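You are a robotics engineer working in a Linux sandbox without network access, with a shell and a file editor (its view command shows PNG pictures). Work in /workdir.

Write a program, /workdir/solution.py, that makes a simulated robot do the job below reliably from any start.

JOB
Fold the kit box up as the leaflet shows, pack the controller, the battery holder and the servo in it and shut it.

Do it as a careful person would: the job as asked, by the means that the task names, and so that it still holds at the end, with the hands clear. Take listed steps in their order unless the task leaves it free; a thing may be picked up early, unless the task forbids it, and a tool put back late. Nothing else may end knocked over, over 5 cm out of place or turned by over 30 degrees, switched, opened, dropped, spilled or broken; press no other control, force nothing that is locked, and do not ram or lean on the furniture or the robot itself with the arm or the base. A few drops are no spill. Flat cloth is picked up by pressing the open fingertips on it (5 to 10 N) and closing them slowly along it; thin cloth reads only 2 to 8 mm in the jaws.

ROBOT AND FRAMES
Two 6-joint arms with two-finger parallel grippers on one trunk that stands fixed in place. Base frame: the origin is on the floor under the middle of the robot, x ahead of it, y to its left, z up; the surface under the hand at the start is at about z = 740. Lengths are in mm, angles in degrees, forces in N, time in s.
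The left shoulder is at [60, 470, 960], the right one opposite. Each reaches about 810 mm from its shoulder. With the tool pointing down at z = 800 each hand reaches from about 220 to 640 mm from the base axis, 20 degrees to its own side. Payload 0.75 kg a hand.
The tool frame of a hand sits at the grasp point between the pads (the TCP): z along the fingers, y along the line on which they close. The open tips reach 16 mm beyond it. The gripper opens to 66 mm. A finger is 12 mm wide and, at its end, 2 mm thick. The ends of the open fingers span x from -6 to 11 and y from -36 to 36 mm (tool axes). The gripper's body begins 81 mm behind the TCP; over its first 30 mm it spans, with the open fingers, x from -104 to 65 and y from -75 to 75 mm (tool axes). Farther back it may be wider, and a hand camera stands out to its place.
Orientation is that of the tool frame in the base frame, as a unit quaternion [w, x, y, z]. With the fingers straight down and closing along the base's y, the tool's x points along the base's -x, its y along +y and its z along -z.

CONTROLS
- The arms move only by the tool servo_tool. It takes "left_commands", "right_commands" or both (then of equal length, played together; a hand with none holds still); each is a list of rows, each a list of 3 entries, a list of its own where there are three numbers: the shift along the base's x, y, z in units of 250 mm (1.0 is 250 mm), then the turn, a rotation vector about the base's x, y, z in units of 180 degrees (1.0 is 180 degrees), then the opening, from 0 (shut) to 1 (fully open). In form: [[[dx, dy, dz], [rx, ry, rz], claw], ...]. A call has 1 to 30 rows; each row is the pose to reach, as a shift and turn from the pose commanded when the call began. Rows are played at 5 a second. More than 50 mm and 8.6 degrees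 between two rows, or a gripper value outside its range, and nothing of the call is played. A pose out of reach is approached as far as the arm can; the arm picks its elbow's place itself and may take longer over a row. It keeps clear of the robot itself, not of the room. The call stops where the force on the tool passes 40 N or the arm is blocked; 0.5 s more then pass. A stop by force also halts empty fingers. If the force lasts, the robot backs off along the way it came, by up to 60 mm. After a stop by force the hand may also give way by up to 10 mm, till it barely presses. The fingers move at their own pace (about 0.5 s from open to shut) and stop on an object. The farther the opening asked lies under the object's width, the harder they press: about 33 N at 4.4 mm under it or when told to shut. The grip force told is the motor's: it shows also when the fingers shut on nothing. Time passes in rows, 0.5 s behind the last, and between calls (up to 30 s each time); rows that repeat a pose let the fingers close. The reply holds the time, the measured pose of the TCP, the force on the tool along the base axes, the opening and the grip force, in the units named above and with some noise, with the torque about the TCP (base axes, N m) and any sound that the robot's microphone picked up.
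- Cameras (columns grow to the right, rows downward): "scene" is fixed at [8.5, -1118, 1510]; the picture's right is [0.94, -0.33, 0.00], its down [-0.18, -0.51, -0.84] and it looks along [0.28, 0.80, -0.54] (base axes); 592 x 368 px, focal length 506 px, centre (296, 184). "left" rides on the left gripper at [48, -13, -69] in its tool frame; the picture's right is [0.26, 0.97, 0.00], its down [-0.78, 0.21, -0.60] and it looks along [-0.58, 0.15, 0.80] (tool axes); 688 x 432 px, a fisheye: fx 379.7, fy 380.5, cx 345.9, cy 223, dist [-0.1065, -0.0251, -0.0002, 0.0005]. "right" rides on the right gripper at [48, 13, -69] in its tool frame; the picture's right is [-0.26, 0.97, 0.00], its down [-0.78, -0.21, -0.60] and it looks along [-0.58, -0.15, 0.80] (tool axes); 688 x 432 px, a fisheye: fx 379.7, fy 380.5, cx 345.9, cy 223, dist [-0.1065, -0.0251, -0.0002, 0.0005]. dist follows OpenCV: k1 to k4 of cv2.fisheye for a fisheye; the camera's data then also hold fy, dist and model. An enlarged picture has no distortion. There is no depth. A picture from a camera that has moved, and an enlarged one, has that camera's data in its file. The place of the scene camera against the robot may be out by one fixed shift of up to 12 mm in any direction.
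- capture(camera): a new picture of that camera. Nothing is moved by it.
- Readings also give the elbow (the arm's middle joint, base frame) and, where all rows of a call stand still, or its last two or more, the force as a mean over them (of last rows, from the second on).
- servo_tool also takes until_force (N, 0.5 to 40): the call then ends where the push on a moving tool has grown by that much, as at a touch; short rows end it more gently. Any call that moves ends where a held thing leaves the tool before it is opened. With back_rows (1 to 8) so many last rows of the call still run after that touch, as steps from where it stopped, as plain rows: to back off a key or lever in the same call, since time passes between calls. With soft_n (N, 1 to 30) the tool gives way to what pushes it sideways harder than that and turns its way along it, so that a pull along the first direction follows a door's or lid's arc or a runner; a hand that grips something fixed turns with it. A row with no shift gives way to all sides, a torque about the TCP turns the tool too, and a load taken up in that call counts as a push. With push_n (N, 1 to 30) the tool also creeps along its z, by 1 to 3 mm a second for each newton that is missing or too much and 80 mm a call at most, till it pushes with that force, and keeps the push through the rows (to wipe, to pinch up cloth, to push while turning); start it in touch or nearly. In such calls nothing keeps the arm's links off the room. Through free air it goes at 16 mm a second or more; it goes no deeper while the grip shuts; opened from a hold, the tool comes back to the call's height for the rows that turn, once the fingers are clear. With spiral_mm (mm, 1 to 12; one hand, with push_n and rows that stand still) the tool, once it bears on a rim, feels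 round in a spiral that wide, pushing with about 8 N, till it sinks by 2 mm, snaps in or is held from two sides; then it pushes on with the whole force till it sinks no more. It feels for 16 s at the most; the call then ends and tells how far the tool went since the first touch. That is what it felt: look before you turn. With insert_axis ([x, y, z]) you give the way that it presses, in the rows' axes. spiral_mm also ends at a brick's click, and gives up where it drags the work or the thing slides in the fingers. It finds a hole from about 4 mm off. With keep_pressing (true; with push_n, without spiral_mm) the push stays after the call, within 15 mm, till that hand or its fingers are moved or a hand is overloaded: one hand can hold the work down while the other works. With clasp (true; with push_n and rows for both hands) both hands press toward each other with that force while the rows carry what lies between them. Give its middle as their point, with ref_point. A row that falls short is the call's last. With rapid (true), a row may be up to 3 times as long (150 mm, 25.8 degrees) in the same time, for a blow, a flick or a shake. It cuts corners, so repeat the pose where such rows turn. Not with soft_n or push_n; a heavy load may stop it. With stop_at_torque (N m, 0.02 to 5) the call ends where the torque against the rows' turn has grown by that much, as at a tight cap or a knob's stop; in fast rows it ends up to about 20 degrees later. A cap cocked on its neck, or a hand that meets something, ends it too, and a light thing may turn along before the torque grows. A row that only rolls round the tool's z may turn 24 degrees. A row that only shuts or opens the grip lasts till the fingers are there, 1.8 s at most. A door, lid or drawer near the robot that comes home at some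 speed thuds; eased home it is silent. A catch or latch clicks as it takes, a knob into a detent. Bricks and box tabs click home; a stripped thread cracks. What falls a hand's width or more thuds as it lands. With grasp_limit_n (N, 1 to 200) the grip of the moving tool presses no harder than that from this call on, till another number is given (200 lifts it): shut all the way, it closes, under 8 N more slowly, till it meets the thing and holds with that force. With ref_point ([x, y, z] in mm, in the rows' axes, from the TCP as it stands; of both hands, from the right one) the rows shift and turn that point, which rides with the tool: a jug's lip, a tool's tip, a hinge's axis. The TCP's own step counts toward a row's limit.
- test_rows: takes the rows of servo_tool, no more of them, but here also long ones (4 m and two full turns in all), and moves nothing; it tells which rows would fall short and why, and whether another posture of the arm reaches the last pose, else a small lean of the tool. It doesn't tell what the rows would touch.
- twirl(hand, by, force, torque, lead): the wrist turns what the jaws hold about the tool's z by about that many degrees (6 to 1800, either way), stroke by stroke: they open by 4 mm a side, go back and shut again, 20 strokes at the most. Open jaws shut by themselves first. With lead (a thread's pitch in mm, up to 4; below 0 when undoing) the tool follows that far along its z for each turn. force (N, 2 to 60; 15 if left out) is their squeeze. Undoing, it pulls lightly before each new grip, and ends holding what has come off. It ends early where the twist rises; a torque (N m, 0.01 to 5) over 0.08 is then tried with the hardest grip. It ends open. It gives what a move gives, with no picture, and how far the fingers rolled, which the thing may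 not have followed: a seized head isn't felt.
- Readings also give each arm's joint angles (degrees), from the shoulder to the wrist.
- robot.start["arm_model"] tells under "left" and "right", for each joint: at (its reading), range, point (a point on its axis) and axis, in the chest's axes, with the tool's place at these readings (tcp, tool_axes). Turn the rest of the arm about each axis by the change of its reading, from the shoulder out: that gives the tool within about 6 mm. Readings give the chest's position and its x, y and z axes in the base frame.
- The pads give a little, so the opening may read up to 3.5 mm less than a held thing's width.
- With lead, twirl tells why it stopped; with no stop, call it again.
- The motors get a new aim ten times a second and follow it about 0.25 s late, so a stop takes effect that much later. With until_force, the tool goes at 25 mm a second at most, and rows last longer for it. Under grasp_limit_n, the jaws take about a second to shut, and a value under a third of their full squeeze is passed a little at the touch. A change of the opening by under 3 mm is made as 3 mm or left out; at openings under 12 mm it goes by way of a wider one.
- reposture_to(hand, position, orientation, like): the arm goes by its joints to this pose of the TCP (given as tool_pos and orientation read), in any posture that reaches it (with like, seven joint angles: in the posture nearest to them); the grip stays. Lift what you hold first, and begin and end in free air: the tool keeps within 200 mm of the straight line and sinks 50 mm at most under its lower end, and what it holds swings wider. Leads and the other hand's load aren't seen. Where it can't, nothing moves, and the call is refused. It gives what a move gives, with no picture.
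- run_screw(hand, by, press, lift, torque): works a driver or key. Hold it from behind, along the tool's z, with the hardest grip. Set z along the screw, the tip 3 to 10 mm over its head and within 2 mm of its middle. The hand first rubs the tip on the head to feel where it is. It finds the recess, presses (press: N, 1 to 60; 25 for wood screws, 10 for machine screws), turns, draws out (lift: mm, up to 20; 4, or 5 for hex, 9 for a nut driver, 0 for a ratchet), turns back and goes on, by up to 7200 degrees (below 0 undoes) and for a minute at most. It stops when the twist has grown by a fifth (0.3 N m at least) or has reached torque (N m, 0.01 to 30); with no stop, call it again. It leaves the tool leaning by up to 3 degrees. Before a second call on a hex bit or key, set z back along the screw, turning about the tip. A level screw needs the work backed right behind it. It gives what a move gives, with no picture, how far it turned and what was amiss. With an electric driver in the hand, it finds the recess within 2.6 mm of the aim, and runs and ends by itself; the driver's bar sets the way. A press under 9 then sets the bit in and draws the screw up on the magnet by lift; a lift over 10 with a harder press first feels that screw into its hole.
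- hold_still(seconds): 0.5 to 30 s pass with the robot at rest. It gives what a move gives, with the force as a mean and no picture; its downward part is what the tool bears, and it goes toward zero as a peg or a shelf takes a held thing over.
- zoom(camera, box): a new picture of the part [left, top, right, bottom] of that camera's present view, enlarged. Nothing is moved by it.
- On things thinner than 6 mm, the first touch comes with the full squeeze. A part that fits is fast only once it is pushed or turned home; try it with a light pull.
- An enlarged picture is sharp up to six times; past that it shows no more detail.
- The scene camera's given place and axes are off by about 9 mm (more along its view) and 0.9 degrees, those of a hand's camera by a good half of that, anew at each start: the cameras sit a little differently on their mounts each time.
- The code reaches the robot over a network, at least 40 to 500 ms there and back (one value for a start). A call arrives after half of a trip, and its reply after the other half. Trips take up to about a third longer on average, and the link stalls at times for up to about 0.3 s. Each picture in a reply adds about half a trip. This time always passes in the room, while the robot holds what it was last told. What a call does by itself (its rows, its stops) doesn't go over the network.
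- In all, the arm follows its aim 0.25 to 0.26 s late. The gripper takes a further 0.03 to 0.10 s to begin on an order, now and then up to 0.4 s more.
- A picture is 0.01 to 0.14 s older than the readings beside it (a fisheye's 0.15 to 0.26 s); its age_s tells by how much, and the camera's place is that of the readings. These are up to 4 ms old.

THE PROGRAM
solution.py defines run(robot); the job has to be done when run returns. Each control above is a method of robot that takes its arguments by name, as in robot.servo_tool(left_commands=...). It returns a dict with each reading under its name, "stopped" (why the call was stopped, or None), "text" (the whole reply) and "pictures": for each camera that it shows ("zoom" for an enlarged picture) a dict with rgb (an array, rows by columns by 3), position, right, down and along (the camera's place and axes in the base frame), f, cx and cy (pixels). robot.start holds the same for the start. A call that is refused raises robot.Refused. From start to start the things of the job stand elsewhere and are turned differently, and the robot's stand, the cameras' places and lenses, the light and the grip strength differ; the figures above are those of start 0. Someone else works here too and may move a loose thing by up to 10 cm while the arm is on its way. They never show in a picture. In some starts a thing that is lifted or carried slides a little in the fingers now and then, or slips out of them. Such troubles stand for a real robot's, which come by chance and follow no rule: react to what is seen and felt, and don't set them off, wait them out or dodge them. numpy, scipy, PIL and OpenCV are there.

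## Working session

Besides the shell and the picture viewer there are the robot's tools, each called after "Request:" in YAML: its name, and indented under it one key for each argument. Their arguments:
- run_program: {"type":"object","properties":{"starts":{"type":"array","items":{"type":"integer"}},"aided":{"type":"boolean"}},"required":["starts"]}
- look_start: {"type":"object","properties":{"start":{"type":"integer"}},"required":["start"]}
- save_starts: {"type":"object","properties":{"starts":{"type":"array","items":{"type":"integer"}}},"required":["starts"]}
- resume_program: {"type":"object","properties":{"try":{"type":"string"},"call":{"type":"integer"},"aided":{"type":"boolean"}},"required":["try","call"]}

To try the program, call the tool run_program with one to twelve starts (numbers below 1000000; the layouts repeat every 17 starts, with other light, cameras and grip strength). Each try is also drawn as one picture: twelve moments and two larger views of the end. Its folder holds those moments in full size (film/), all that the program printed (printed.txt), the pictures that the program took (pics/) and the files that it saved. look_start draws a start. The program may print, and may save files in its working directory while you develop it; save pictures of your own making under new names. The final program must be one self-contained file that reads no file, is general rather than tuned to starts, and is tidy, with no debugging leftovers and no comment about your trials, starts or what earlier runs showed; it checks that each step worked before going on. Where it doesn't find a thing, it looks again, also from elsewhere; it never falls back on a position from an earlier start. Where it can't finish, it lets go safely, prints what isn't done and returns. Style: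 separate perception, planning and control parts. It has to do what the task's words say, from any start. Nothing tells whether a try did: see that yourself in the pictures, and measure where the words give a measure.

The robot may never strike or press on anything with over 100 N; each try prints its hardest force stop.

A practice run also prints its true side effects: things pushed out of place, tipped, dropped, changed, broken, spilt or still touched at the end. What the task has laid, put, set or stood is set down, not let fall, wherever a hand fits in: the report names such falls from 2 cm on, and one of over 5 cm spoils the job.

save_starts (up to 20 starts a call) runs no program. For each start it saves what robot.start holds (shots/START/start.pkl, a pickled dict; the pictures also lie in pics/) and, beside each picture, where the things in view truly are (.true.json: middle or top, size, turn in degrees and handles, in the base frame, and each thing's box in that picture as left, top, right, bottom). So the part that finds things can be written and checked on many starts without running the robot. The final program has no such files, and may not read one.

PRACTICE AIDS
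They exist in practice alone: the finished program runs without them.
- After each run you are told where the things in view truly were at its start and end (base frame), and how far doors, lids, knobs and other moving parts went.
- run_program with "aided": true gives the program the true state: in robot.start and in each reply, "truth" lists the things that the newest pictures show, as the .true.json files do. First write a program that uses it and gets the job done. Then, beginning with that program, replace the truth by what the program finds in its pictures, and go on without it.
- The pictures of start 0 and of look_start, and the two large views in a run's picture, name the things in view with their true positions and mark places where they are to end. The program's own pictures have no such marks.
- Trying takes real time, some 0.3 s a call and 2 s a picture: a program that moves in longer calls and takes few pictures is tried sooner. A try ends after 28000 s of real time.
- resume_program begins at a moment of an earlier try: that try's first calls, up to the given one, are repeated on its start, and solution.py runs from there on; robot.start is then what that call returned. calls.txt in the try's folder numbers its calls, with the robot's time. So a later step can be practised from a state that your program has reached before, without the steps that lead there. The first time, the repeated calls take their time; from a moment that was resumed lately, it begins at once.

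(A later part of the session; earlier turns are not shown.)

View /tmp/a.png

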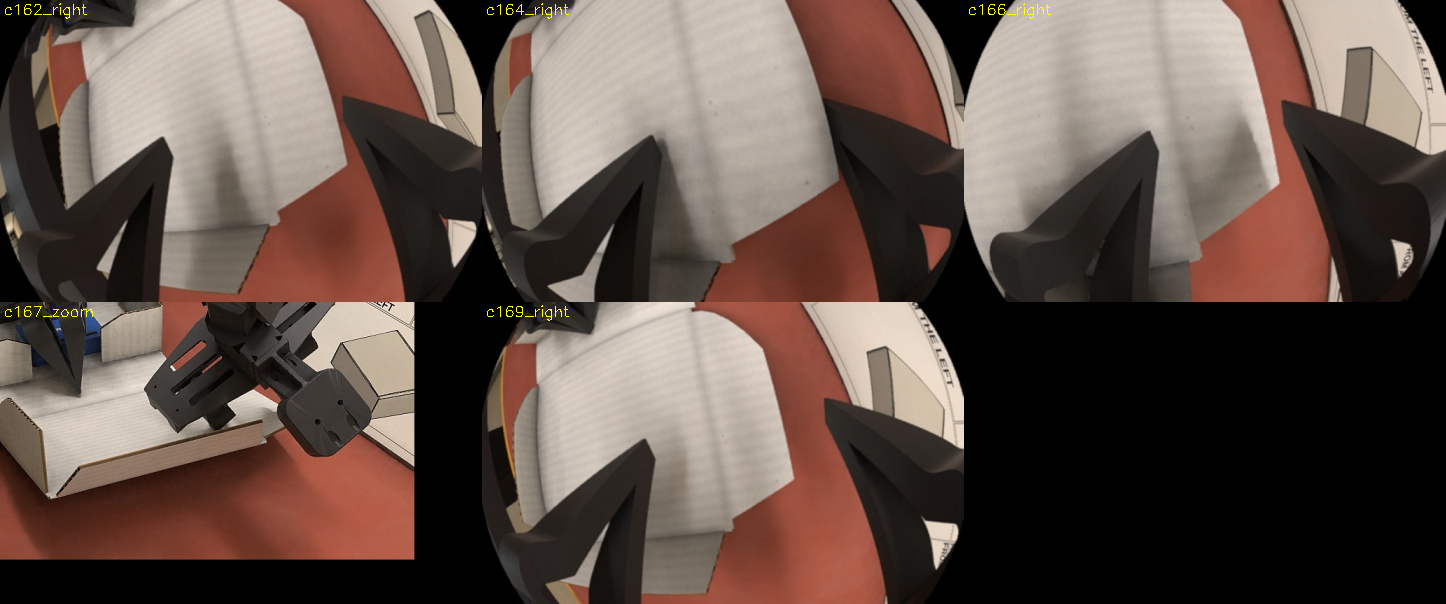

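```bash
cd /workdir && ls && ls src dev runs | head -150 && wc -l src/* dev/*.py
```

```text
dev
pics
runs
shots
show.py
solution.py
src
start0
dev:
build.py
cal1.py
cal2.py
cal3.py
cal4.py
cal5.py
clear.py
core.py
dr.sh
dry.py
e1.py
exp.py
exp_pack.py
fing1.py
fing2.py
geo.py
harness.py
id1.py
id2.py
id3.py
id4.py
last.sh
lib0.py
lidlib.py
logs.sh
mont.py
ortho0.py
ortho4.png
parts1.py
plat.py
plat2.py
t.py
top1.py
v1.py
v2.py
vis0.py

runs:
002_start7
003_start7
004_start4
005_start10
005_start14
006_start14
007_start7
008_start14
009_start14
010_start14
010_start31
011_start14
012_start14
013_start14
014_start14
015_start14
015_start48
016_start7
017_start7
018_start7
019_start7
020_start7
021_start7
022_start7
023_start14
024_start14
025_start14
026_start14
027_start14
028_start14
029_start14
030_start14
031_start14
032_start14
032_start2
033_start14
033_start19
033_start2
033_start31
034_start14
035_start14
036_start14
037_start14
038_start14
039_start14
040_start14
041_start14
042_start14
043_start14
044_start14
045_start14
046_start14
047_start14
048_start14
049_start14

src:
a_model.py
b_perception.py
b_things.py
b_tracking.py
c_control.py
d_planning.py
e_job.py
   297 src/a_model.py
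   162 src/b_perception.py
    44 src/b_things.py
   255 src/b_tracking.py
   163 src/c_control.py
   208 src/d_planning.py
   154 src/e_job.py
     7 dev/build.py
    15 dev/cal1.py
    34 dev/cal2.py
    18 dev/cal3.py
    22 dev/cal4.py
    10 dev/cal5.py
    17 dev/clear.py
     6 dev/core.py
    45 dev/dry.py
    33 dev/e1.py
    42 dev/exp.py
    27 dev/exp_pack.py
    11 dev/fing1.py
    37 dev/fing2.py
    15 dev/geo.py
    69 dev/harness.py
    16 dev/id1.py
    20 dev/id2.py
    16 dev/id3.py
    32 dev/id4.py
    37 dev/lib0.py
    37 dev/lidlib.py
    10 dev/mont.py
    15 dev/ortho0.py
    21 dev/parts1.py
    12 dev/plat.py
     8 dev/plat2.py
    17 dev/t.py
    11 dev/top1.py
    24 dev/v1.py
    10 dev/v2.py
    38 dev/vis0.py
  2015 total
```

```bash
cd /workdir && cat src/a_model.py src/c_control.py
```

```text
"""Folds a roll-end kit box, packs three parts in it and shuts it.

Parts of this file: models (arms, hands, box), perception, control, planning, job.
The box frame has its origin in the middle of the box's floor, on the table: u runs
across the box away from the robot, v towards the double front wall, z up.
"""
import re
from collections import namedtuple
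from functools import partial

import cv2
import numpy as np
from scipy.linalg import block_diag
from scipy.optimize import least_squares
from scipy.spatial import cKDTree
from scipy.spatial.transform import Rotation

# ----------------------------------------------------------------------------------------
# Models: frames
# ----------------------------------------------------------------------------------------

TABLE_Z = 740.0
UP = np.array([0.0, 0.0, 1.0])
DOWN = np.diag([-1.0, 1.0, -1.0])


class Failed(Exception):
    """A step of the job cannot be completed."""


def turn(vector):
    """Rotation matrix of a rotation vector in degrees."""
    return cv2.Rodrigues(np.radians(np.asarray(vector, float)))[0]


def turn_of(matrix):
    """Rotation vector in degrees of a rotation matrix."""
    return Rotation.from_matrix(matrix).as_rotvec(degrees=True)


def about_x(angle):
    return turn([angle, 0, 0])


def about_y(angle):
    return turn([0, angle, 0])


def about_z(angle):
    return turn([0, 0, angle])


def sin(angle):
    return np.sin(np.radians(angle))


def cos(angle):
    return np.cos(np.radians(angle))


def heading(x, y):
    return np.degrees(np.arctan2(y, x))


def wrap(angle, period=360.0):
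    return (angle + period / 2) % period - period / 2


def unit(vectors):
    return vectors / (np.linalg.norm(vectors, axis=-1, keepdims=True) + 1e-12)


class Pose:
    """A rigid frame: origin p and axes R."""

    def __init__(self, p=(0, 0, 0), R=np.eye(3)):
        self.p, self.R = np.array(p, float), np.array(R, float)

    def __matmul__(self, other):
        return Pose(self.p + self.R @ other.p, self.R @ other.R)

    def inverse(self):
        return Pose(-self.p @ self.R, self.R.T)

    def apply(self, points):
        return np.asarray(points, float) @ self.R.T + self.p

    def local(self, points):
        return (np.asarray(points, float) - self.p) @ self.R

    def shifted(self, shift):
        return Pose(self.p + shift, self.R)

    def nudged(self, twist):
        """Shifted by twist[:3] and turned about its own origin by twist[3:]."""
        return Pose(self.p + twist[:3], turn(twist[3:]) @ self.R)

    def twist_to(self, other):
        return np.r_[other.p - self.p, turn_of(other.R @ self.R.T)]


def on_table(place):
    """Frame on the table for a place (x, y, yaw)."""
    return Pose([place[0], place[1], TABLE_Z], about_z(place[2]))


# ----------------------------------------------------------------------------------------
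# Models: arms and hands. A hand's pose is that of the point midway between its fingertips.
# ----------------------------------------------------------------------------------------

SIDES = {"left": -1, "right": 1}
OTHER = {"left": "right", "right": "left"}
UPPER_ARM = np.array([60.0, 0.0, 300.0])
FOREARM = 300.0
TCP_TO_TIP = np.array([2.5, 0.0, 16.0])
WRIST_TO_TIP = TCP_TO_TIP + [0.0, 0.0, 199.7]
FULL_OPENING = 66.0
JOINT_LOW = np.array([-170.0, -100.0, 20.0, -170.0, 10.0, -172.0])
JOINT_HIGH = np.array([170.0, 68.0, 175.0, 170.0, 124.0, 172.0])
JOINT_STIFFNESS = np.array([58.0, 52.0, 79.0, 21.0, 21.0, 15.0])  # N mm per square degree
PLATFORM_EDGE, PLATFORM_TOP = 172.0, 832.0


def shoulder(side):
    return np.array([60.0, -470.0 * side, 960.0])


def linkage(side, q):
    """A point on each joint's axis, the axes and the hand's pose for the six joint angles."""
    base = about_z(side * q[0])
    elbow = shoulder(side) + base @ about_y(q[1]) @ UPPER_ARM
    forearm = base @ about_y(q[1] + q[2]) @ about_z(side * q[3])
    wrist = elbow + FOREARM * forearm[:, 2]
    hand = forearm @ about_y(q[4]) @ about_z(side * q[5])
    points = np.array([shoulder(side), shoulder(side), elbow, wrist, wrist, wrist])
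    axes = np.array([side * UP, base[:, 1], base[:, 1], side * forearm[:, 2], forearm[:, 1], side * hand[:, 2]])
    return points, axes, Pose(wrist + hand @ WRIST_TO_TIP, hand)


def forward(side, q):
    return linkage(side, q)[2]


def jacobian(side, q):
    """Shift and turn of the hand for a degree of each joint."""
    points, axes, hand = linkage(side, q)
    return np.hstack([np.radians(np.cross(axes, hand.p - points)), axes]).T


def weight_torques(side, q):
    """What the arm's own weight puts on each joint, in N m."""
    points, axes, hand = linkage(side, q)
    foot, elbow, wrist = points[1:4]
    centres = np.array([(foot + 2 * elbow) / 3, 0.65 * elbow + 0.35 * wrist, 0.15 * elbow + 0.85 * wrist,
                        wrist + 45 * hand.R[:, 2], wrist + hand.R @ [-15, 0, 110]])
    carried = np.triu(np.ones((6, 5)), -1) * [0.8, 0.8, 0.32, 0.4, 0.7]
    levers = carried @ centres - carried.sum(1)[:, None] * points
    return (axes * np.cross(levers, -0.00981 * UP)).sum(1)


def inverse(side, pose):
    """Joint angles, elbow up, for a hand pose; the arm is stretched if it is too far."""
    wrist = pose.p - pose.R @ WRIST_TO_TIP - shoulder(side)
    upper, crank = np.linalg.norm(UPPER_ARM), heading(UPPER_ARM[2], UPPER_ARM[0])
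    reach = min(np.linalg.norm(wrist), upper + FOREARM - 0.01)
    bend = np.degrees(np.arccos((reach**2 - upper**2 - FOREARM**2) / (2 * upper * FOREARM)))
    rise = np.degrees(np.arccos((reach**2 + upper**2 - FOREARM**2) / (2 * upper * reach)))
    swing = heading(wrist[0], wrist[1])
    lean = heading(wrist[2], np.hypot(wrist[0], wrist[1])) - rise
    M = (about_z(swing) @ about_y(lean + bend)).T @ pose.R
    pitch = heading(M[2, 2], np.hypot(M[0, 2], M[1, 2]))
    return np.array([side * swing, lean - crank, bend + crank,
                     side * heading(M[0, 2], M[1, 2]), pitch, side * heading(-M[2, 0], M[2, 1])])


def joint_margin(q):
    """Degrees by which the joint nearest to the end of its range stays within it."""
    return min((q - JOINT_LOW).min(), (JOINT_HIGH - q).min())


def read_pose(reply, name):
    """Hand pose as the motors tell it."""
    w, x, y, z = reply[name + "_orientation"]
    return Pose(reply[name + "_tool_pos"], Rotation.from_quat([x, y, z, w]).as_matrix()) @ Pose(TCP_TO_TIP)


def hand_hull(opening):
    """Points over the surface of the fingers, their rail, the cameras and the wrist, in the hand's frame."""
    points = [(x, s * (opening / 2 + y), -h) for s in (-1, 1) for h in range(0, 90, 14)
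              for x in (-5 - 0.33 * min(h, 67), 5 + 0.3 * min(h, 67)) for y in (0.1 * h, 2.4 + 0.42 * min(h, 56))]
    for low, high in (((-21, -75, 90), (17, 75, 114)), ((17, -33, 85), (63, 33, 110)),
                      ((-113, -21, 112), (-21, 21, 160)), ((-32, -35, 114), (28, 35, 240))):
        grid = [np.linspace(a, b, 2 + (b - a) // 25) for a, b in zip(low, high)]
        points += [(x, y, -h) for x in grid[0] for y in grid[1] for h in grid[2]]
    return np.array(points)


def finger_outline(opening):
    """Points on the fingers' edges as the hand camera sees them, the edges' directions and
    a point within each finger, in the hand's frame."""
    points, along, within = [], [], []
    for s in (-1, 1):
        y = s * opening / 2
        edges = (([5.0, y + 2.35 * s, 0], [0.202, 0.43 * s, -1], np.linspace(2, 36, 14)),
                 ([-4.8, y - 0.12 * s, 0], [-0.368, 0.104 * s, -1], np.linspace(2, 50, 16)),
                 ([0, y - 0.12 * s, 0], [1, 0, 0], np.linspace(-3, 3, 8)))
        for start, direction, steps in edges:
            points += [np.array(start) + step * np.array(direction) for step in steps]
            along += [direction] * len(steps)
            within += [[0, y + 2 * s, -10]] * len(steps)
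    return np.array(points), np.array(along, float), np.array(within, float)


# ----------------------------------------------------------------------------------------
# Models: the box, as panels that hinge on each other. Outlines are those of the flat blank.
# ----------------------------------------------------------------------------------------

CARD = 2.8
HALF_WIDTH = 91.5
HALF_DEPTH = 86.6
WALL = 51.0
EAR_CREASE = 83.2
INNER_CREASE = 144.5
WING_CREASE = 86.8
WING = 42.2
LID = 163.0
FLAP = 43.4
LID_CREASE = HALF_DEPTH + WALL
FLAP_CREASE = LID_CREASE + LID

Panel = namedtuple("Panel", "parent crease outward outline")


def _panel(parent, crease, outward, outline, mirror=1):
    flip = np.array([mirror, 1, 1])
    return Panel(parent, np.array([*crease, CARD / 2]) * flip, np.array([*outward, 0.0]) * flip,
                 np.array([(*corner, CARD / 2) for corner in outline[::mirror]]) * flip)


def _both_halves(half):
    return half + [(-u, v) for u, v in half[::-1]]


def _panels():
    panels = {
        "floor": _panel(None, (0, 0), (0, 1), _both_halves([(91.5, -86.6), (91.5, 86.6)])),
        "front": _panel("floor", (0, HALF_DEPTH), (0, 1), _both_halves([(92.5, 86.6), (92.5, 137.6)])),
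        "top": _panel("front", (0, LID_CREASE), (0, 1), _both_halves([(88.5, 137.6), (88.2, 144.5)])),
        "inner": _panel("top", (0, INNER_CREASE), (0, 1), _both_halves(
            [(88.2, 144.5), (85.5, 195.4), (67, 195.4), (65, 198.2), (35, 198.2), (33, 195.4)])),
        "back": _panel("floor", (0, -HALF_DEPTH), (0, -1), _both_halves([(91, -137.6), (91, -86.6)])),
        "lid": _panel("back", (0, -LID_CREASE), (0, -1), _both_halves([(86.8, -300.6), (86.8, -137.6)])),
        "flap": _panel("lid", (0, -FLAP_CREASE), (0, -1), _both_halves([(70, -344), (82, -300.6)])),
    }
    for s, name in ((1, "far"), (-1, "near")):
        side = name + " side"
        panels[side] = _panel("floor", (HALF_WIDTH, 0), (1, 0),
                              [(91.5, -83.2), (142.3, -83.2), (142.3, 83.2), (91.5, 83.2)], s)
        panels[name + " front ear"] = _panel(side, (118, EAR_CREASE), (0, 1), [
            (94.7, 83.2), (140, 83.2), (140, 125), (130, 144.5), (94.7, 144.5)], s)
        panels[name + " back ear"] = _panel(side, (118, -EAR_CREASE), (0, -1), [
            (94.7, -142), (130, -142), (140, -122.5), (140, -83.2), (94.7, -83.2)], s)
        panels[name + " wing"] = _panel("lid", (WING_CREASE, -219), (1, 0), [
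            (86.8, -295), (129, -278.5), (129, -192), (114, -164), (103.5, -152), (96, -147), (86.8, -145)], s)
    return panels


PANELS = _panels()
HINGES = [name for name in PANELS if name != "floor"]
SLOTS = [_panel(None, (0, 0), (0, 1), [(33, 79), (33, 83.5), (67, 83.5), (67, 79)], s).outline for s in (1, -1)]
NAMES = {1: "far", -1: "near"}


def fold_axis(name):
    outward = PANELS[name].outward
    return np.array([outward[1], -outward[0], 0.0])


def chain_of(name):
    """A panel and all that lie between it and the floor."""
    return [] if name == "floor" else [name] + chain_of(PANELS[name].parent)


def panel_frames(angles):
    """For each panel the motion from the flat blank to its folded place, in the box frame."""
    frames = {"floor": Pose()}
    for name in HINGES:
        panel = PANELS[name]
        R = turn(angles[name] * fold_axis(name))
        frames[name] = frames[panel.parent] @ Pose(panel.crease - R @ panel.crease, R)
    return frames


def hinge_lines(frames):
    """A point on each crease and its axis, in the box frame."""
    return (np.array([frames[name].apply(PANELS[name].crease) for name in HINGES]),
            np.array([frames[name].R @ fold_axis(name) for name in HINGES]))


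# ----------------------------------------------------------------------------------------
# Control
# ----------------------------------------------------------------------------------------

Waypoint = namedtuple("Waypoint", "pose opening speed push", defaults=[np.zeros(3)])
ROWS_PER_SECOND = 5
ROWS_PER_CALL = 30
FAST, BRISK, SLOW, CREEP = 160.0, 70.0, 35.0, 15.0


class Stopped(Failed):
    """A move was stopped by the robot."""


class Trailing:
    """Learns how far an arm's joints come to rest from their command.

    A joint stays behind by its friction's play and sags under the arm's weight. The command itself
    is known only up to a fixed shift and turn, since rows are relative. A Kalman filter estimates
    [shift 3, turn 3, play 6, the shoulder's play by load 1, bias 6, sag 4] from the ends of moves
    through free air."""

    def __init__(self, side):
        self.side = side
        self.x = np.r_[1, 0, 8, 0, -0.3, 0, 0.16, 0.5, 0.5, 0.11, 0.21, 0.2, 0.06, np.zeros(6), 0.13, 0.1, 0.26, 0.05]
        self.P = np.diag(np.r_[2, 2, 4, 0.4, 0.2, 0.2, 0.03, 0.1, 0.07, [0.04] * 3, 0.01, [0.07] * 6,
                               0.015, 0.02, 0.08, 0.1] ** 2)

    def offsets(self, q, sense):
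        """Matrix from play, bias and sag to the joints' offsets."""
        load = weight_torques(self.side, q)
        return np.hstack([-np.diag(sense), -np.diag(load * sense)[:, 1:2], np.eye(6), np.diag(load)[:, 1:5]])

    def command(self, q, sense, push):
        """Pose to command so that the joints, turning in the given sense, arrive at q and the
        fingertips push with the given force."""
        aim = q - self.offsets(q, sense) @ self.x[6:]
        if push.any():
            aim += push @ jacobian(self.side, q)[:3] / JOINT_STIFFNESS
        pose = forward(self.side, aim)
        return Pose(pose.p - self.x[:3], pose.R @ turn(-self.x[3:6]))

    def learn(self, wanted, sense, reached):
        back = np.linalg.inv(jacobian(self.side, wanted))
        H = np.hstack([back[:, :3], back[:, 3:] @ forward(self.side, wanted).R, self.offsets(wanted, sense)])
        noise = back @ np.diag([0.65] * 3 + [0.25] * 3) ** 2 @ back.T + np.diag(0.07 + (sense == 0) * 0.7) ** 2
        self.P += np.diag(np.r_[[0.1] * 3, np.zeros(10), [0.02] * 3, [0.04] * 3, np.zeros(4)] ** 2)
        gain = self.P @ H.T @ np.linalg.inv(H @ self.P @ H.T + noise)
        self.x = self.x + gain @ wrap(reached - wanted)
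        self.P = self.P - gain @ H @ self.P

    def doubt_command(self):
        self.P[:6, :6] += np.diag([3.0] * 3 + [0.4] * 3) ** 2


class Arm:
    """One arm: turns paths of the true hand into rows for the motors."""

    def __init__(self, name, start, calibration):
        self.name, self.side, self.calibration = name, SIDES[name], calibration
        self.trailing = Trailing(self.side)
        self.note(start)
        self.commanded = Pose(read_pose(start, name).p, DOWN)
        self.goal, self.opening, self.push = self.pose, min(self.width, FULL_OPENING), np.zeros(3)
        self.wanted, self.sense, self.jaws = self.q, np.zeros(6), self.opening

    def note(self, reply):
        self.q = inverse(self.side, read_pose(reply, self.name))
        self.width = reply[self.name + "_gripper_width"]
        self.force = np.array(reply[self.name + "_force"])

    @property
    def pose(self):
        """Where the hand truly is."""
        return self.calibration.hand(self.q)

    def margin(self, pose):
        return joint_margin(self.calibration.joints(pose))

    def sample(self, path):
        """Hand poses and openings along the path, one for each row."""
        samples, pose, opening, push = [], self.goal, self.opening, self.push
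        for point in path:
            twist = pose.twist_to(point.pose)
            length = max(np.linalg.norm(twist[:3]), np.linalg.norm(twist[3:] @ pose.R * [3.5, 3.5, 1.8]))
            count = max(1, int(np.ceil(length / point.speed * ROWS_PER_SECOND - 0.2)))
            samples += [(pose.nudged(twist * part), opening + (point.opening - opening) * part, push + (point.push - push) * part)
                        for part in np.arange(1, count + 1) / count]
            pose, opening, push = point.pose, point.opening, point.push
        return samples

    def rows(self, samples):
        """Rows for one call, each joint led by its play."""
        rows, origin = [], self.commanded @ Pose(-TCP_TO_TIP)
        for pose, opening, push in samples:
            q = self.calibration.joints(pose) if np.abs(self.goal.twist_to(pose)).max() > 1e-3 else self.wanted
            moving = np.abs(q - self.wanted) > 0.04
            self.sense = np.where(moving, np.sign(q - self.wanted), self.sense)
            self.wanted = np.where(moving, q, self.wanted)
            self.commanded = self.trailing.command(self.wanted, self.sense, push)
            twist = origin.twist_to(self.commanded @ Pose(-TCP_TO_TIP))
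            if abs(opening - self.jaws) > 3 or not 0 < opening < FULL_OPENING:
                self.jaws = float(np.clip(opening, 0, FULL_OPENING))
            rows.append([(twist[:3] / 250).tolist(), (twist[3:] / 180).tolist(), self.jaws / FULL_OPENING])
            self.goal, self.opening, self.push = pose, opening, push
        return rows

    def rebase(self):
        """A stop leaves a command that just holds the hand where it is."""
        self.trailing.doubt_command()
        self.commanded = self.trailing.command(self.q, np.zeros(6), np.zeros(3))

    def give_up_goal(self):
        self.goal, self.push, self.wanted, self.sense = self.pose, np.zeros(3), self.q, np.zeros(6)


class Motion:
    """Plays paths on one arm or on both together."""

    def __init__(self, robot, calibrations):
        self.robot = robot
        self.arms = {name: Arm(name, robot.start, calibrations[name]) for name in SIDES}
        self.heard = ""

    def play(self, paths, free=False, **options):
        """Follow {arm name: [Waypoint]}. With free, the paths end in free air and the arms'
        trailing is learnt there."""
        samples = {name: self.arms[name].sample(path) for name, path in paths.items()}
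        count = max(map(len, samples.values())) + (2 if free else 0)
        for name, poses in samples.items():
            if min(self.arms[name].margin(pose) for pose, _, _ in poses[::-2]) < min(0, joint_margin(self.arms[name].q) - 2):
                raise Failed(f"the {name} arm cannot reach")
            poses += [poses[-1]] * (count - len(poses))
        self.heard, done = "", 0
        while done < count:
            size = -(-(count - done) // -(-(count - done) // ROWS_PER_CALL))
            rows = {name + "_commands": self.arms[name].rows(poses[done:done + size]) for name, poses in samples.items()}
            reply = self.robot.servo_tool(rapid=True, **rows, **options)
            self.note(reply)
            done += self.carry_on(reply["stopped"], samples, count) if reply["stopped"] else size
        for name in paths if free else ():
            arm = self.arms[name]
            arm.trailing.learn(arm.wanted, arm.sense, arm.q)

    def carry_on(self, reason, samples, count):
        """The rows played before a stop. Card that gives between the fingers reads as a lost load,
        after which both arms take their paths and pushes up again; any other stop is raised."""
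        row = re.search(r"row (\d+).*left the tool", reason)
        for name, arm in self.arms.items():
            arm.rebase()
            samples.setdefault(name, [(arm.goal, arm.opening, arm.push)] * count)
            if not row:
                arm.give_up_goal()
        if not row:
            raise Stopped(reason)
        return max(1, int(row[1]))

    def note(self, reply):
        self.heard += reply["text"]
        for arm in self.arms.values():
            arm.note(reply)
```

```bash
cd /workdir && cat src/d_planning.py
```

```text
# ----------------------------------------------------------------------------------------
# Planning: paths of the hands, in the box frame unless said otherwise
# ----------------------------------------------------------------------------------------

ALONG_U, ALONG_V = np.eye(3)[:2]
NO_PUSH = np.zeros(3)


def attitude(yaw, lean_u=0.0, lean_v=0.0):
    """A hand that points down and leans towards +u and +v. At yaw 0 it closes along v and its
    camera looks towards +u."""
    pitch, roll, _ = np.array([lean_u, lean_v, 0.0]) @ about_z(yaw)
    return about_z(yaw) @ about_x(-roll) @ about_y(pitch) @ DOWN


def tip(point, R, opening, speed=BRISK, finger=None, push=NO_PUSH):
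    """A waypoint with the fingertips' lowest corner at the height of a point and their middle over
    it; with finger, a direction, only the fingertip on that side counts."""
    sides = [-1, 1] if finger is None else [np.sign(R[:, 1] @ finger)]
    middle = R @ [0, np.mean(sides) * opening / 2, 0]
    lowest = min(R[2] @ [x, s * (opening / 2 + y), 0] for s in sides for x in (-4.8, 5.0) for y in (0, 2.35))
    return Waypoint(Pose(np.subtract(point, [middle[0], middle[1], lowest]), R), opening, speed, np.asarray(push, float))


def placed(frame, path):
    """A path given in a frame, in that frame's parent."""
    return [point._replace(pose=frame @ point.pose, push=frame.R @ point.push) for point in path]


def lifted(point, by, speed=BRISK):
    return Waypoint(point.pose.shifted(by * UP), point.opening, speed)


def dwell(point, seconds):
    return [point] * round(seconds * ROWS_PER_SECOND)


def transit(arm, target, height):
    """In the base frame: up to a height over the table, across and down to the target. The hand
    turns as it would by its joints, which keeps them within their ranges."""
    start, end = (pose.shifted(UP * max(0, TABLE_Z + height - pose.p[2])) for pose in (arm.goal, target.pose))
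    first, last = arm.calibration.joints(start), arm.calibration.joints(end)
    count = 1 + int(np.abs(last - first).max() / 35)
    across = [Pose(start.p + part * (end.p - start.p), arm.calibration.hand(first + part * (last - first)).R)
              for part in np.arange(1, count + 1) / count]
    path = [Waypoint(start, arm.opening, FAST)] * int(start.p[2] > arm.goal.p[2])
    return path + [Waypoint(pose, target.opening, FAST) for pose in across + [target.pose] * int(end.p[2] > target.pose.p[2])]


def carry(grip, start, end):
    """In the base frame: the path of a hand that holds the box by a grip from one place to another."""
    count = 1 + int(abs(end[2] - start[2]) / 8)
    return [placed(on_table(start + part * (end - start)), [grip])[0] for part in np.arange(count + 1) / count]


def strain(arm, path, other):
    """How ill a path in the base frame suits an arm: by its reach, its wrist's ranges, and nearness to
    the platform and to the other hand, which stands at a waypoint."""
    others = cKDTree(other.pose.apply(hand_hull(other.opening)))
    excess = []
    for point in path[::-max(1, len(path) // 4)] + path[:1]:
        q, hull = inverse(arm.side, point.pose), point.pose.apply(hand_hull(point.opening))
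        reach = np.linalg.norm(point.pose.apply(-WRIST_TO_TIP) - shoulder(arm.side))
        platform = np.maximum(hull[:, 0] - PLATFORM_EDGE, hull[:, 2] - PLATFORM_TOP).min()
        excess.append([(reach - 490) / 22, (30 - q[4]) / 6, (q[4] - 108) / 4, (abs(q[5]) - 150) / 3,
                       (26 - platform) / 7, (45 - others.query(hull)[0].min()) / 10])
    return (np.maximum(0, np.max(excess, axis=0)) ** 2).sum() + abs(q[5] - arm.q[5]) / 200


def leaning(yaws, leans_u=(0,), leans_v=(0,)):
    """Choices (yaw, lean_u, lean_v) with a cost that grows away from the first of each lean."""
    return [((yaw, u, v), ((u - leans_u[0]) / 20) ** 2 + ((v - leans_v[0]) / 20) ** 2)
            for yaw in yaws for u in leans_u for v in leans_v]


def press(point, R, force=9.0):
    """Shut fingers come down on a point and stay pressing."""
    down = tip(point, R, 0, SLOW, push=-force * UP)
    return [lifted(down, 10, FAST), lifted(down, 1, SLOW), down]


SLIT_V, SLIT_U, EAR_WIDTH = -99.0, 94.7, 44.5


def slit_pinch(s, yaw, roll, lean):
    """One fingertip slides over the back wall into the slit beside the back ear while the other
    closes in on the ear's outer edge."""
    down = tip((s * 89, SLIT_V, 0), attitude(yaw, s * roll, lean), 62, SLOW, -s * ALONG_U, -4.5 * UP)
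    return [lifted(down, 10), lifted(down, 2, SLOW), down] + [
        down._replace(opening=opening, push=down.push - (62 - opening) / 8 * UP)
        for opening in (58.5, 55, 51.5, 51.5, 48, 48, 48, 44.5, 44.5, 44.5, 44.5, 41, 41, 41)]


def pinched_side(s, yaw, lean, angle, push=0.0, opening=41):
    """The hand that pinches the back ear, with the side at an angle."""
    return tip((s * SLIT_U, SLIT_V, angle / 22), attitude(yaw, -s * angle, lean), max(opening, EAR_WIDTH), 1.5 * BRISK,
               -s * ALONG_U, -push * UP)._replace(opening=opening)


def start_side(s, yaw, lean):
    """Tips the pinched side up so that it keeps an angle. The finger leaves the slit upright, or it would jam."""
    loose = pinched_side(s, yaw, lean, 0, opening=58)
    return [pinched_side(s, yaw, lean, angle, push=2) for angle in (0, 24, 48, 20)] + [loose, lifted(loose, 40)]


def swing(crease, outward, radius, angles, R, force=2.0, opening=FULL_OPENING):
    """The outer finger's inner face pushes a panel round its crease through the angles."""
    return [tip(crease + radius * (cos(a) * outward + sin(a) * UP), R, opening, BRISK, outward,
                force * np.interp(a, [120, 155], [1, 3.5]) * (cos(a) * UP - sin(a) * outward)) for a in angles]


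def fold_over(crease, outward, length, top, R):
    """From above a panel that has been started: down past its edge, under it and round to an angle."""
    beside = [tip(crease + (length + 6) * outward + height * UP, R, FULL_OPENING, finger=outward) for height in (35, 3)]
    return beside + swing(crease, outward, length - 8, np.linspace(12, top, 10), R)


def swing_ear(s, end, top, yaw, lean_u, lean_v):
    """The fingers straddle the ear at one end (1 front, -1 back) of an upright side, turn with it to an angle
    and go back. They push low down and sink all the way, which keeps the side upright."""
    def at(angle, height):
        along = np.array([-s * sin(angle), end * cos(angle), 0])
        turned = np.interp(angle, [-50, 95], [-20, 95])
        R = attitude(yaw + s * end * turned, lean_u, lean_v)
        return tip([s * HALF_WIDTH, end * EAR_CREASE, height] + 47 * along, R, 46, 1.5 * BRISK,
                   [s * cos(turned), end * sin(turned), 0])

    there = [at(angle, np.interp(angle, [30, top], [19, 12])) for angle in np.linspace(-50, top, 11)]
    back = [at(angle, np.interp(angle, [95, top], [8, 12])) for angle in np.linspace(top, 95, 4)]
    clear = back[-1]._replace(pose=back[-1].pose.shifted([0, 16 * end, 0]))
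    return [lifted(there[0], 45)] + there, back[1:] + [clear, lifted(clear, 62, FAST)._replace(opening=FULL_OPENING)]


def tip_tray(side_angle, top, R):
    """A hand takes the near side and tips the tray up about the back crease and part of the way back."""
    grip = tip((-HALF_WIDTH - 34 * cos(side_angle), 55, 34), about_y(side_angle - 90) @ R, 30, SLOW)
    crease = PANELS["back"].crease
    arc = [Waypoint(Pose(crease + about_x(angle) @ (grip.pose.p - crease), grip.pose.R), 0, BRISK,
                    about_x(angle + 15) @ UP * angle / 16)
           for angle in (0, *np.linspace(0, top, 6), top, top, *np.linspace(top, 12, 5))]
    loose = arc[-1]._replace(opening=30)
    return [lifted(grip, 35), grip] + dwell(arc[0], 0.6) + arc + dwell(loose, 0.6) + [lifted(loose, 40)]


def roll_point(front, rolled, radius):
    """A point on the inner wall's outside, with the front wall at one angle and the rest rolled over it by another."""
    top = min(0.67 * rolled, 90)
    frames = panel_frames({**dict.fromkeys(HINGES, 0), "front": front, "top": top, "inner": rolled - top})
    return frames["inner"].apply([0, INNER_CREASE + radius, 0])


def raise_front(yaw, lean_u):
    """The outer finger goes under the inner wall's end, stands the front wall up and comes back."""
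    def at(front, rolled, radius):
        return tip(roll_point(front, rolled, radius), attitude(yaw, lean_u, 35), FULL_OPENING, BRISK, ALONG_V)

    beside = at(2, 0, 64)
    under = [lifted(beside, 60), beside, at(3, 0, 38)]
    there = [at(front, 4 + front / 8, np.interp(front, [4, 55], [38, 32])) for front in np.linspace(12, 86, 7)]
    return under, there + there[-2:-5:-1]


def roll_in(front, rolled, yaw, lean_u):
    """The inner finger takes the inner wall round and down while the outer one comes up behind the front wall."""
    def at(front, rolled, clear=0.0):
        point = roll_point(front, rolled, 34) + clear * ALONG_V
        lean = np.interp(front + rolled, [90, 150, 200, 260], [35, 18, 14, 0])
        behind = HALF_DEPTH + np.interp(rolled, [100, 130], [26, 1])
        opening = np.interp(rolled, [20, 90], [45, FULL_OPENING]) if rolled < 100 else (behind - point[1]) / cos(lean)
        push = np.interp(rolled, [15, 40, 100, 170], [0, 6, 5, 0])
        return tip(point, attitude(yaw, lean_u, lean), min(opening, FULL_OPENING), SLOW, -ALONG_V, -push * UP)

    slack = 17 * max(0.0, sin(79 - front - rolled))
    start = at(front, rolled, slack + 14)
    rise = [at(front + part * (86 - front), rolled + part * 14, slack * (1 - part))._replace(speed=BRISK)
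            for part in np.linspace(0, 1, 5)]
    return [lifted(start, 30), start] + rise + [at(87, angle) for angle in np.linspace(rolled + 28, 180, 14)]


WALL_V, WALL_THICKNESS = 83.0, 8.4


def hold_front(R):
    """The fingers come down on both faces of the double front wall and shut."""
    grip = tip((0, WALL_V, 25), R, 36)
    return [lifted(grip, 42), grip] + dwell(grip._replace(opening=0), 0.8)


def let_go(grip, opening, height=45):
    loose = grip._replace(opening=opening, push=NO_PUSH)
    return dwell(loose, 0.4) + [lifted(loose, height)]


PACKING = {"controller": (0, -41, 0), "battery holder": (-35, 27, 0), "servo": (42, 27, 0)}
GRIP_CHOICES = [((yaw, pitch, roll), (pitch / 25) ** 2 + (roll / 6) ** 2)
                for yaw in (0, 180) for pitch in (0, 12, -12, 24, -24, 35, -35) for roll in (0, 7, -7, 14, -14, 20, -20)]


def part_grip(yaw, pitch, roll):
    """In a part's frame: the open hand round it."""
    return tip((0, 0, 6 - abs(roll) / 5), attitude(yaw, pitch, roll), FULL_OPENING, SLOW)


def view_of(grip):
    """From where the camera shows all that is to be gripped."""
    return Waypoint(grip.pose @ Pose([15, 0, -75]), FULL_OPENING, FAST)
```

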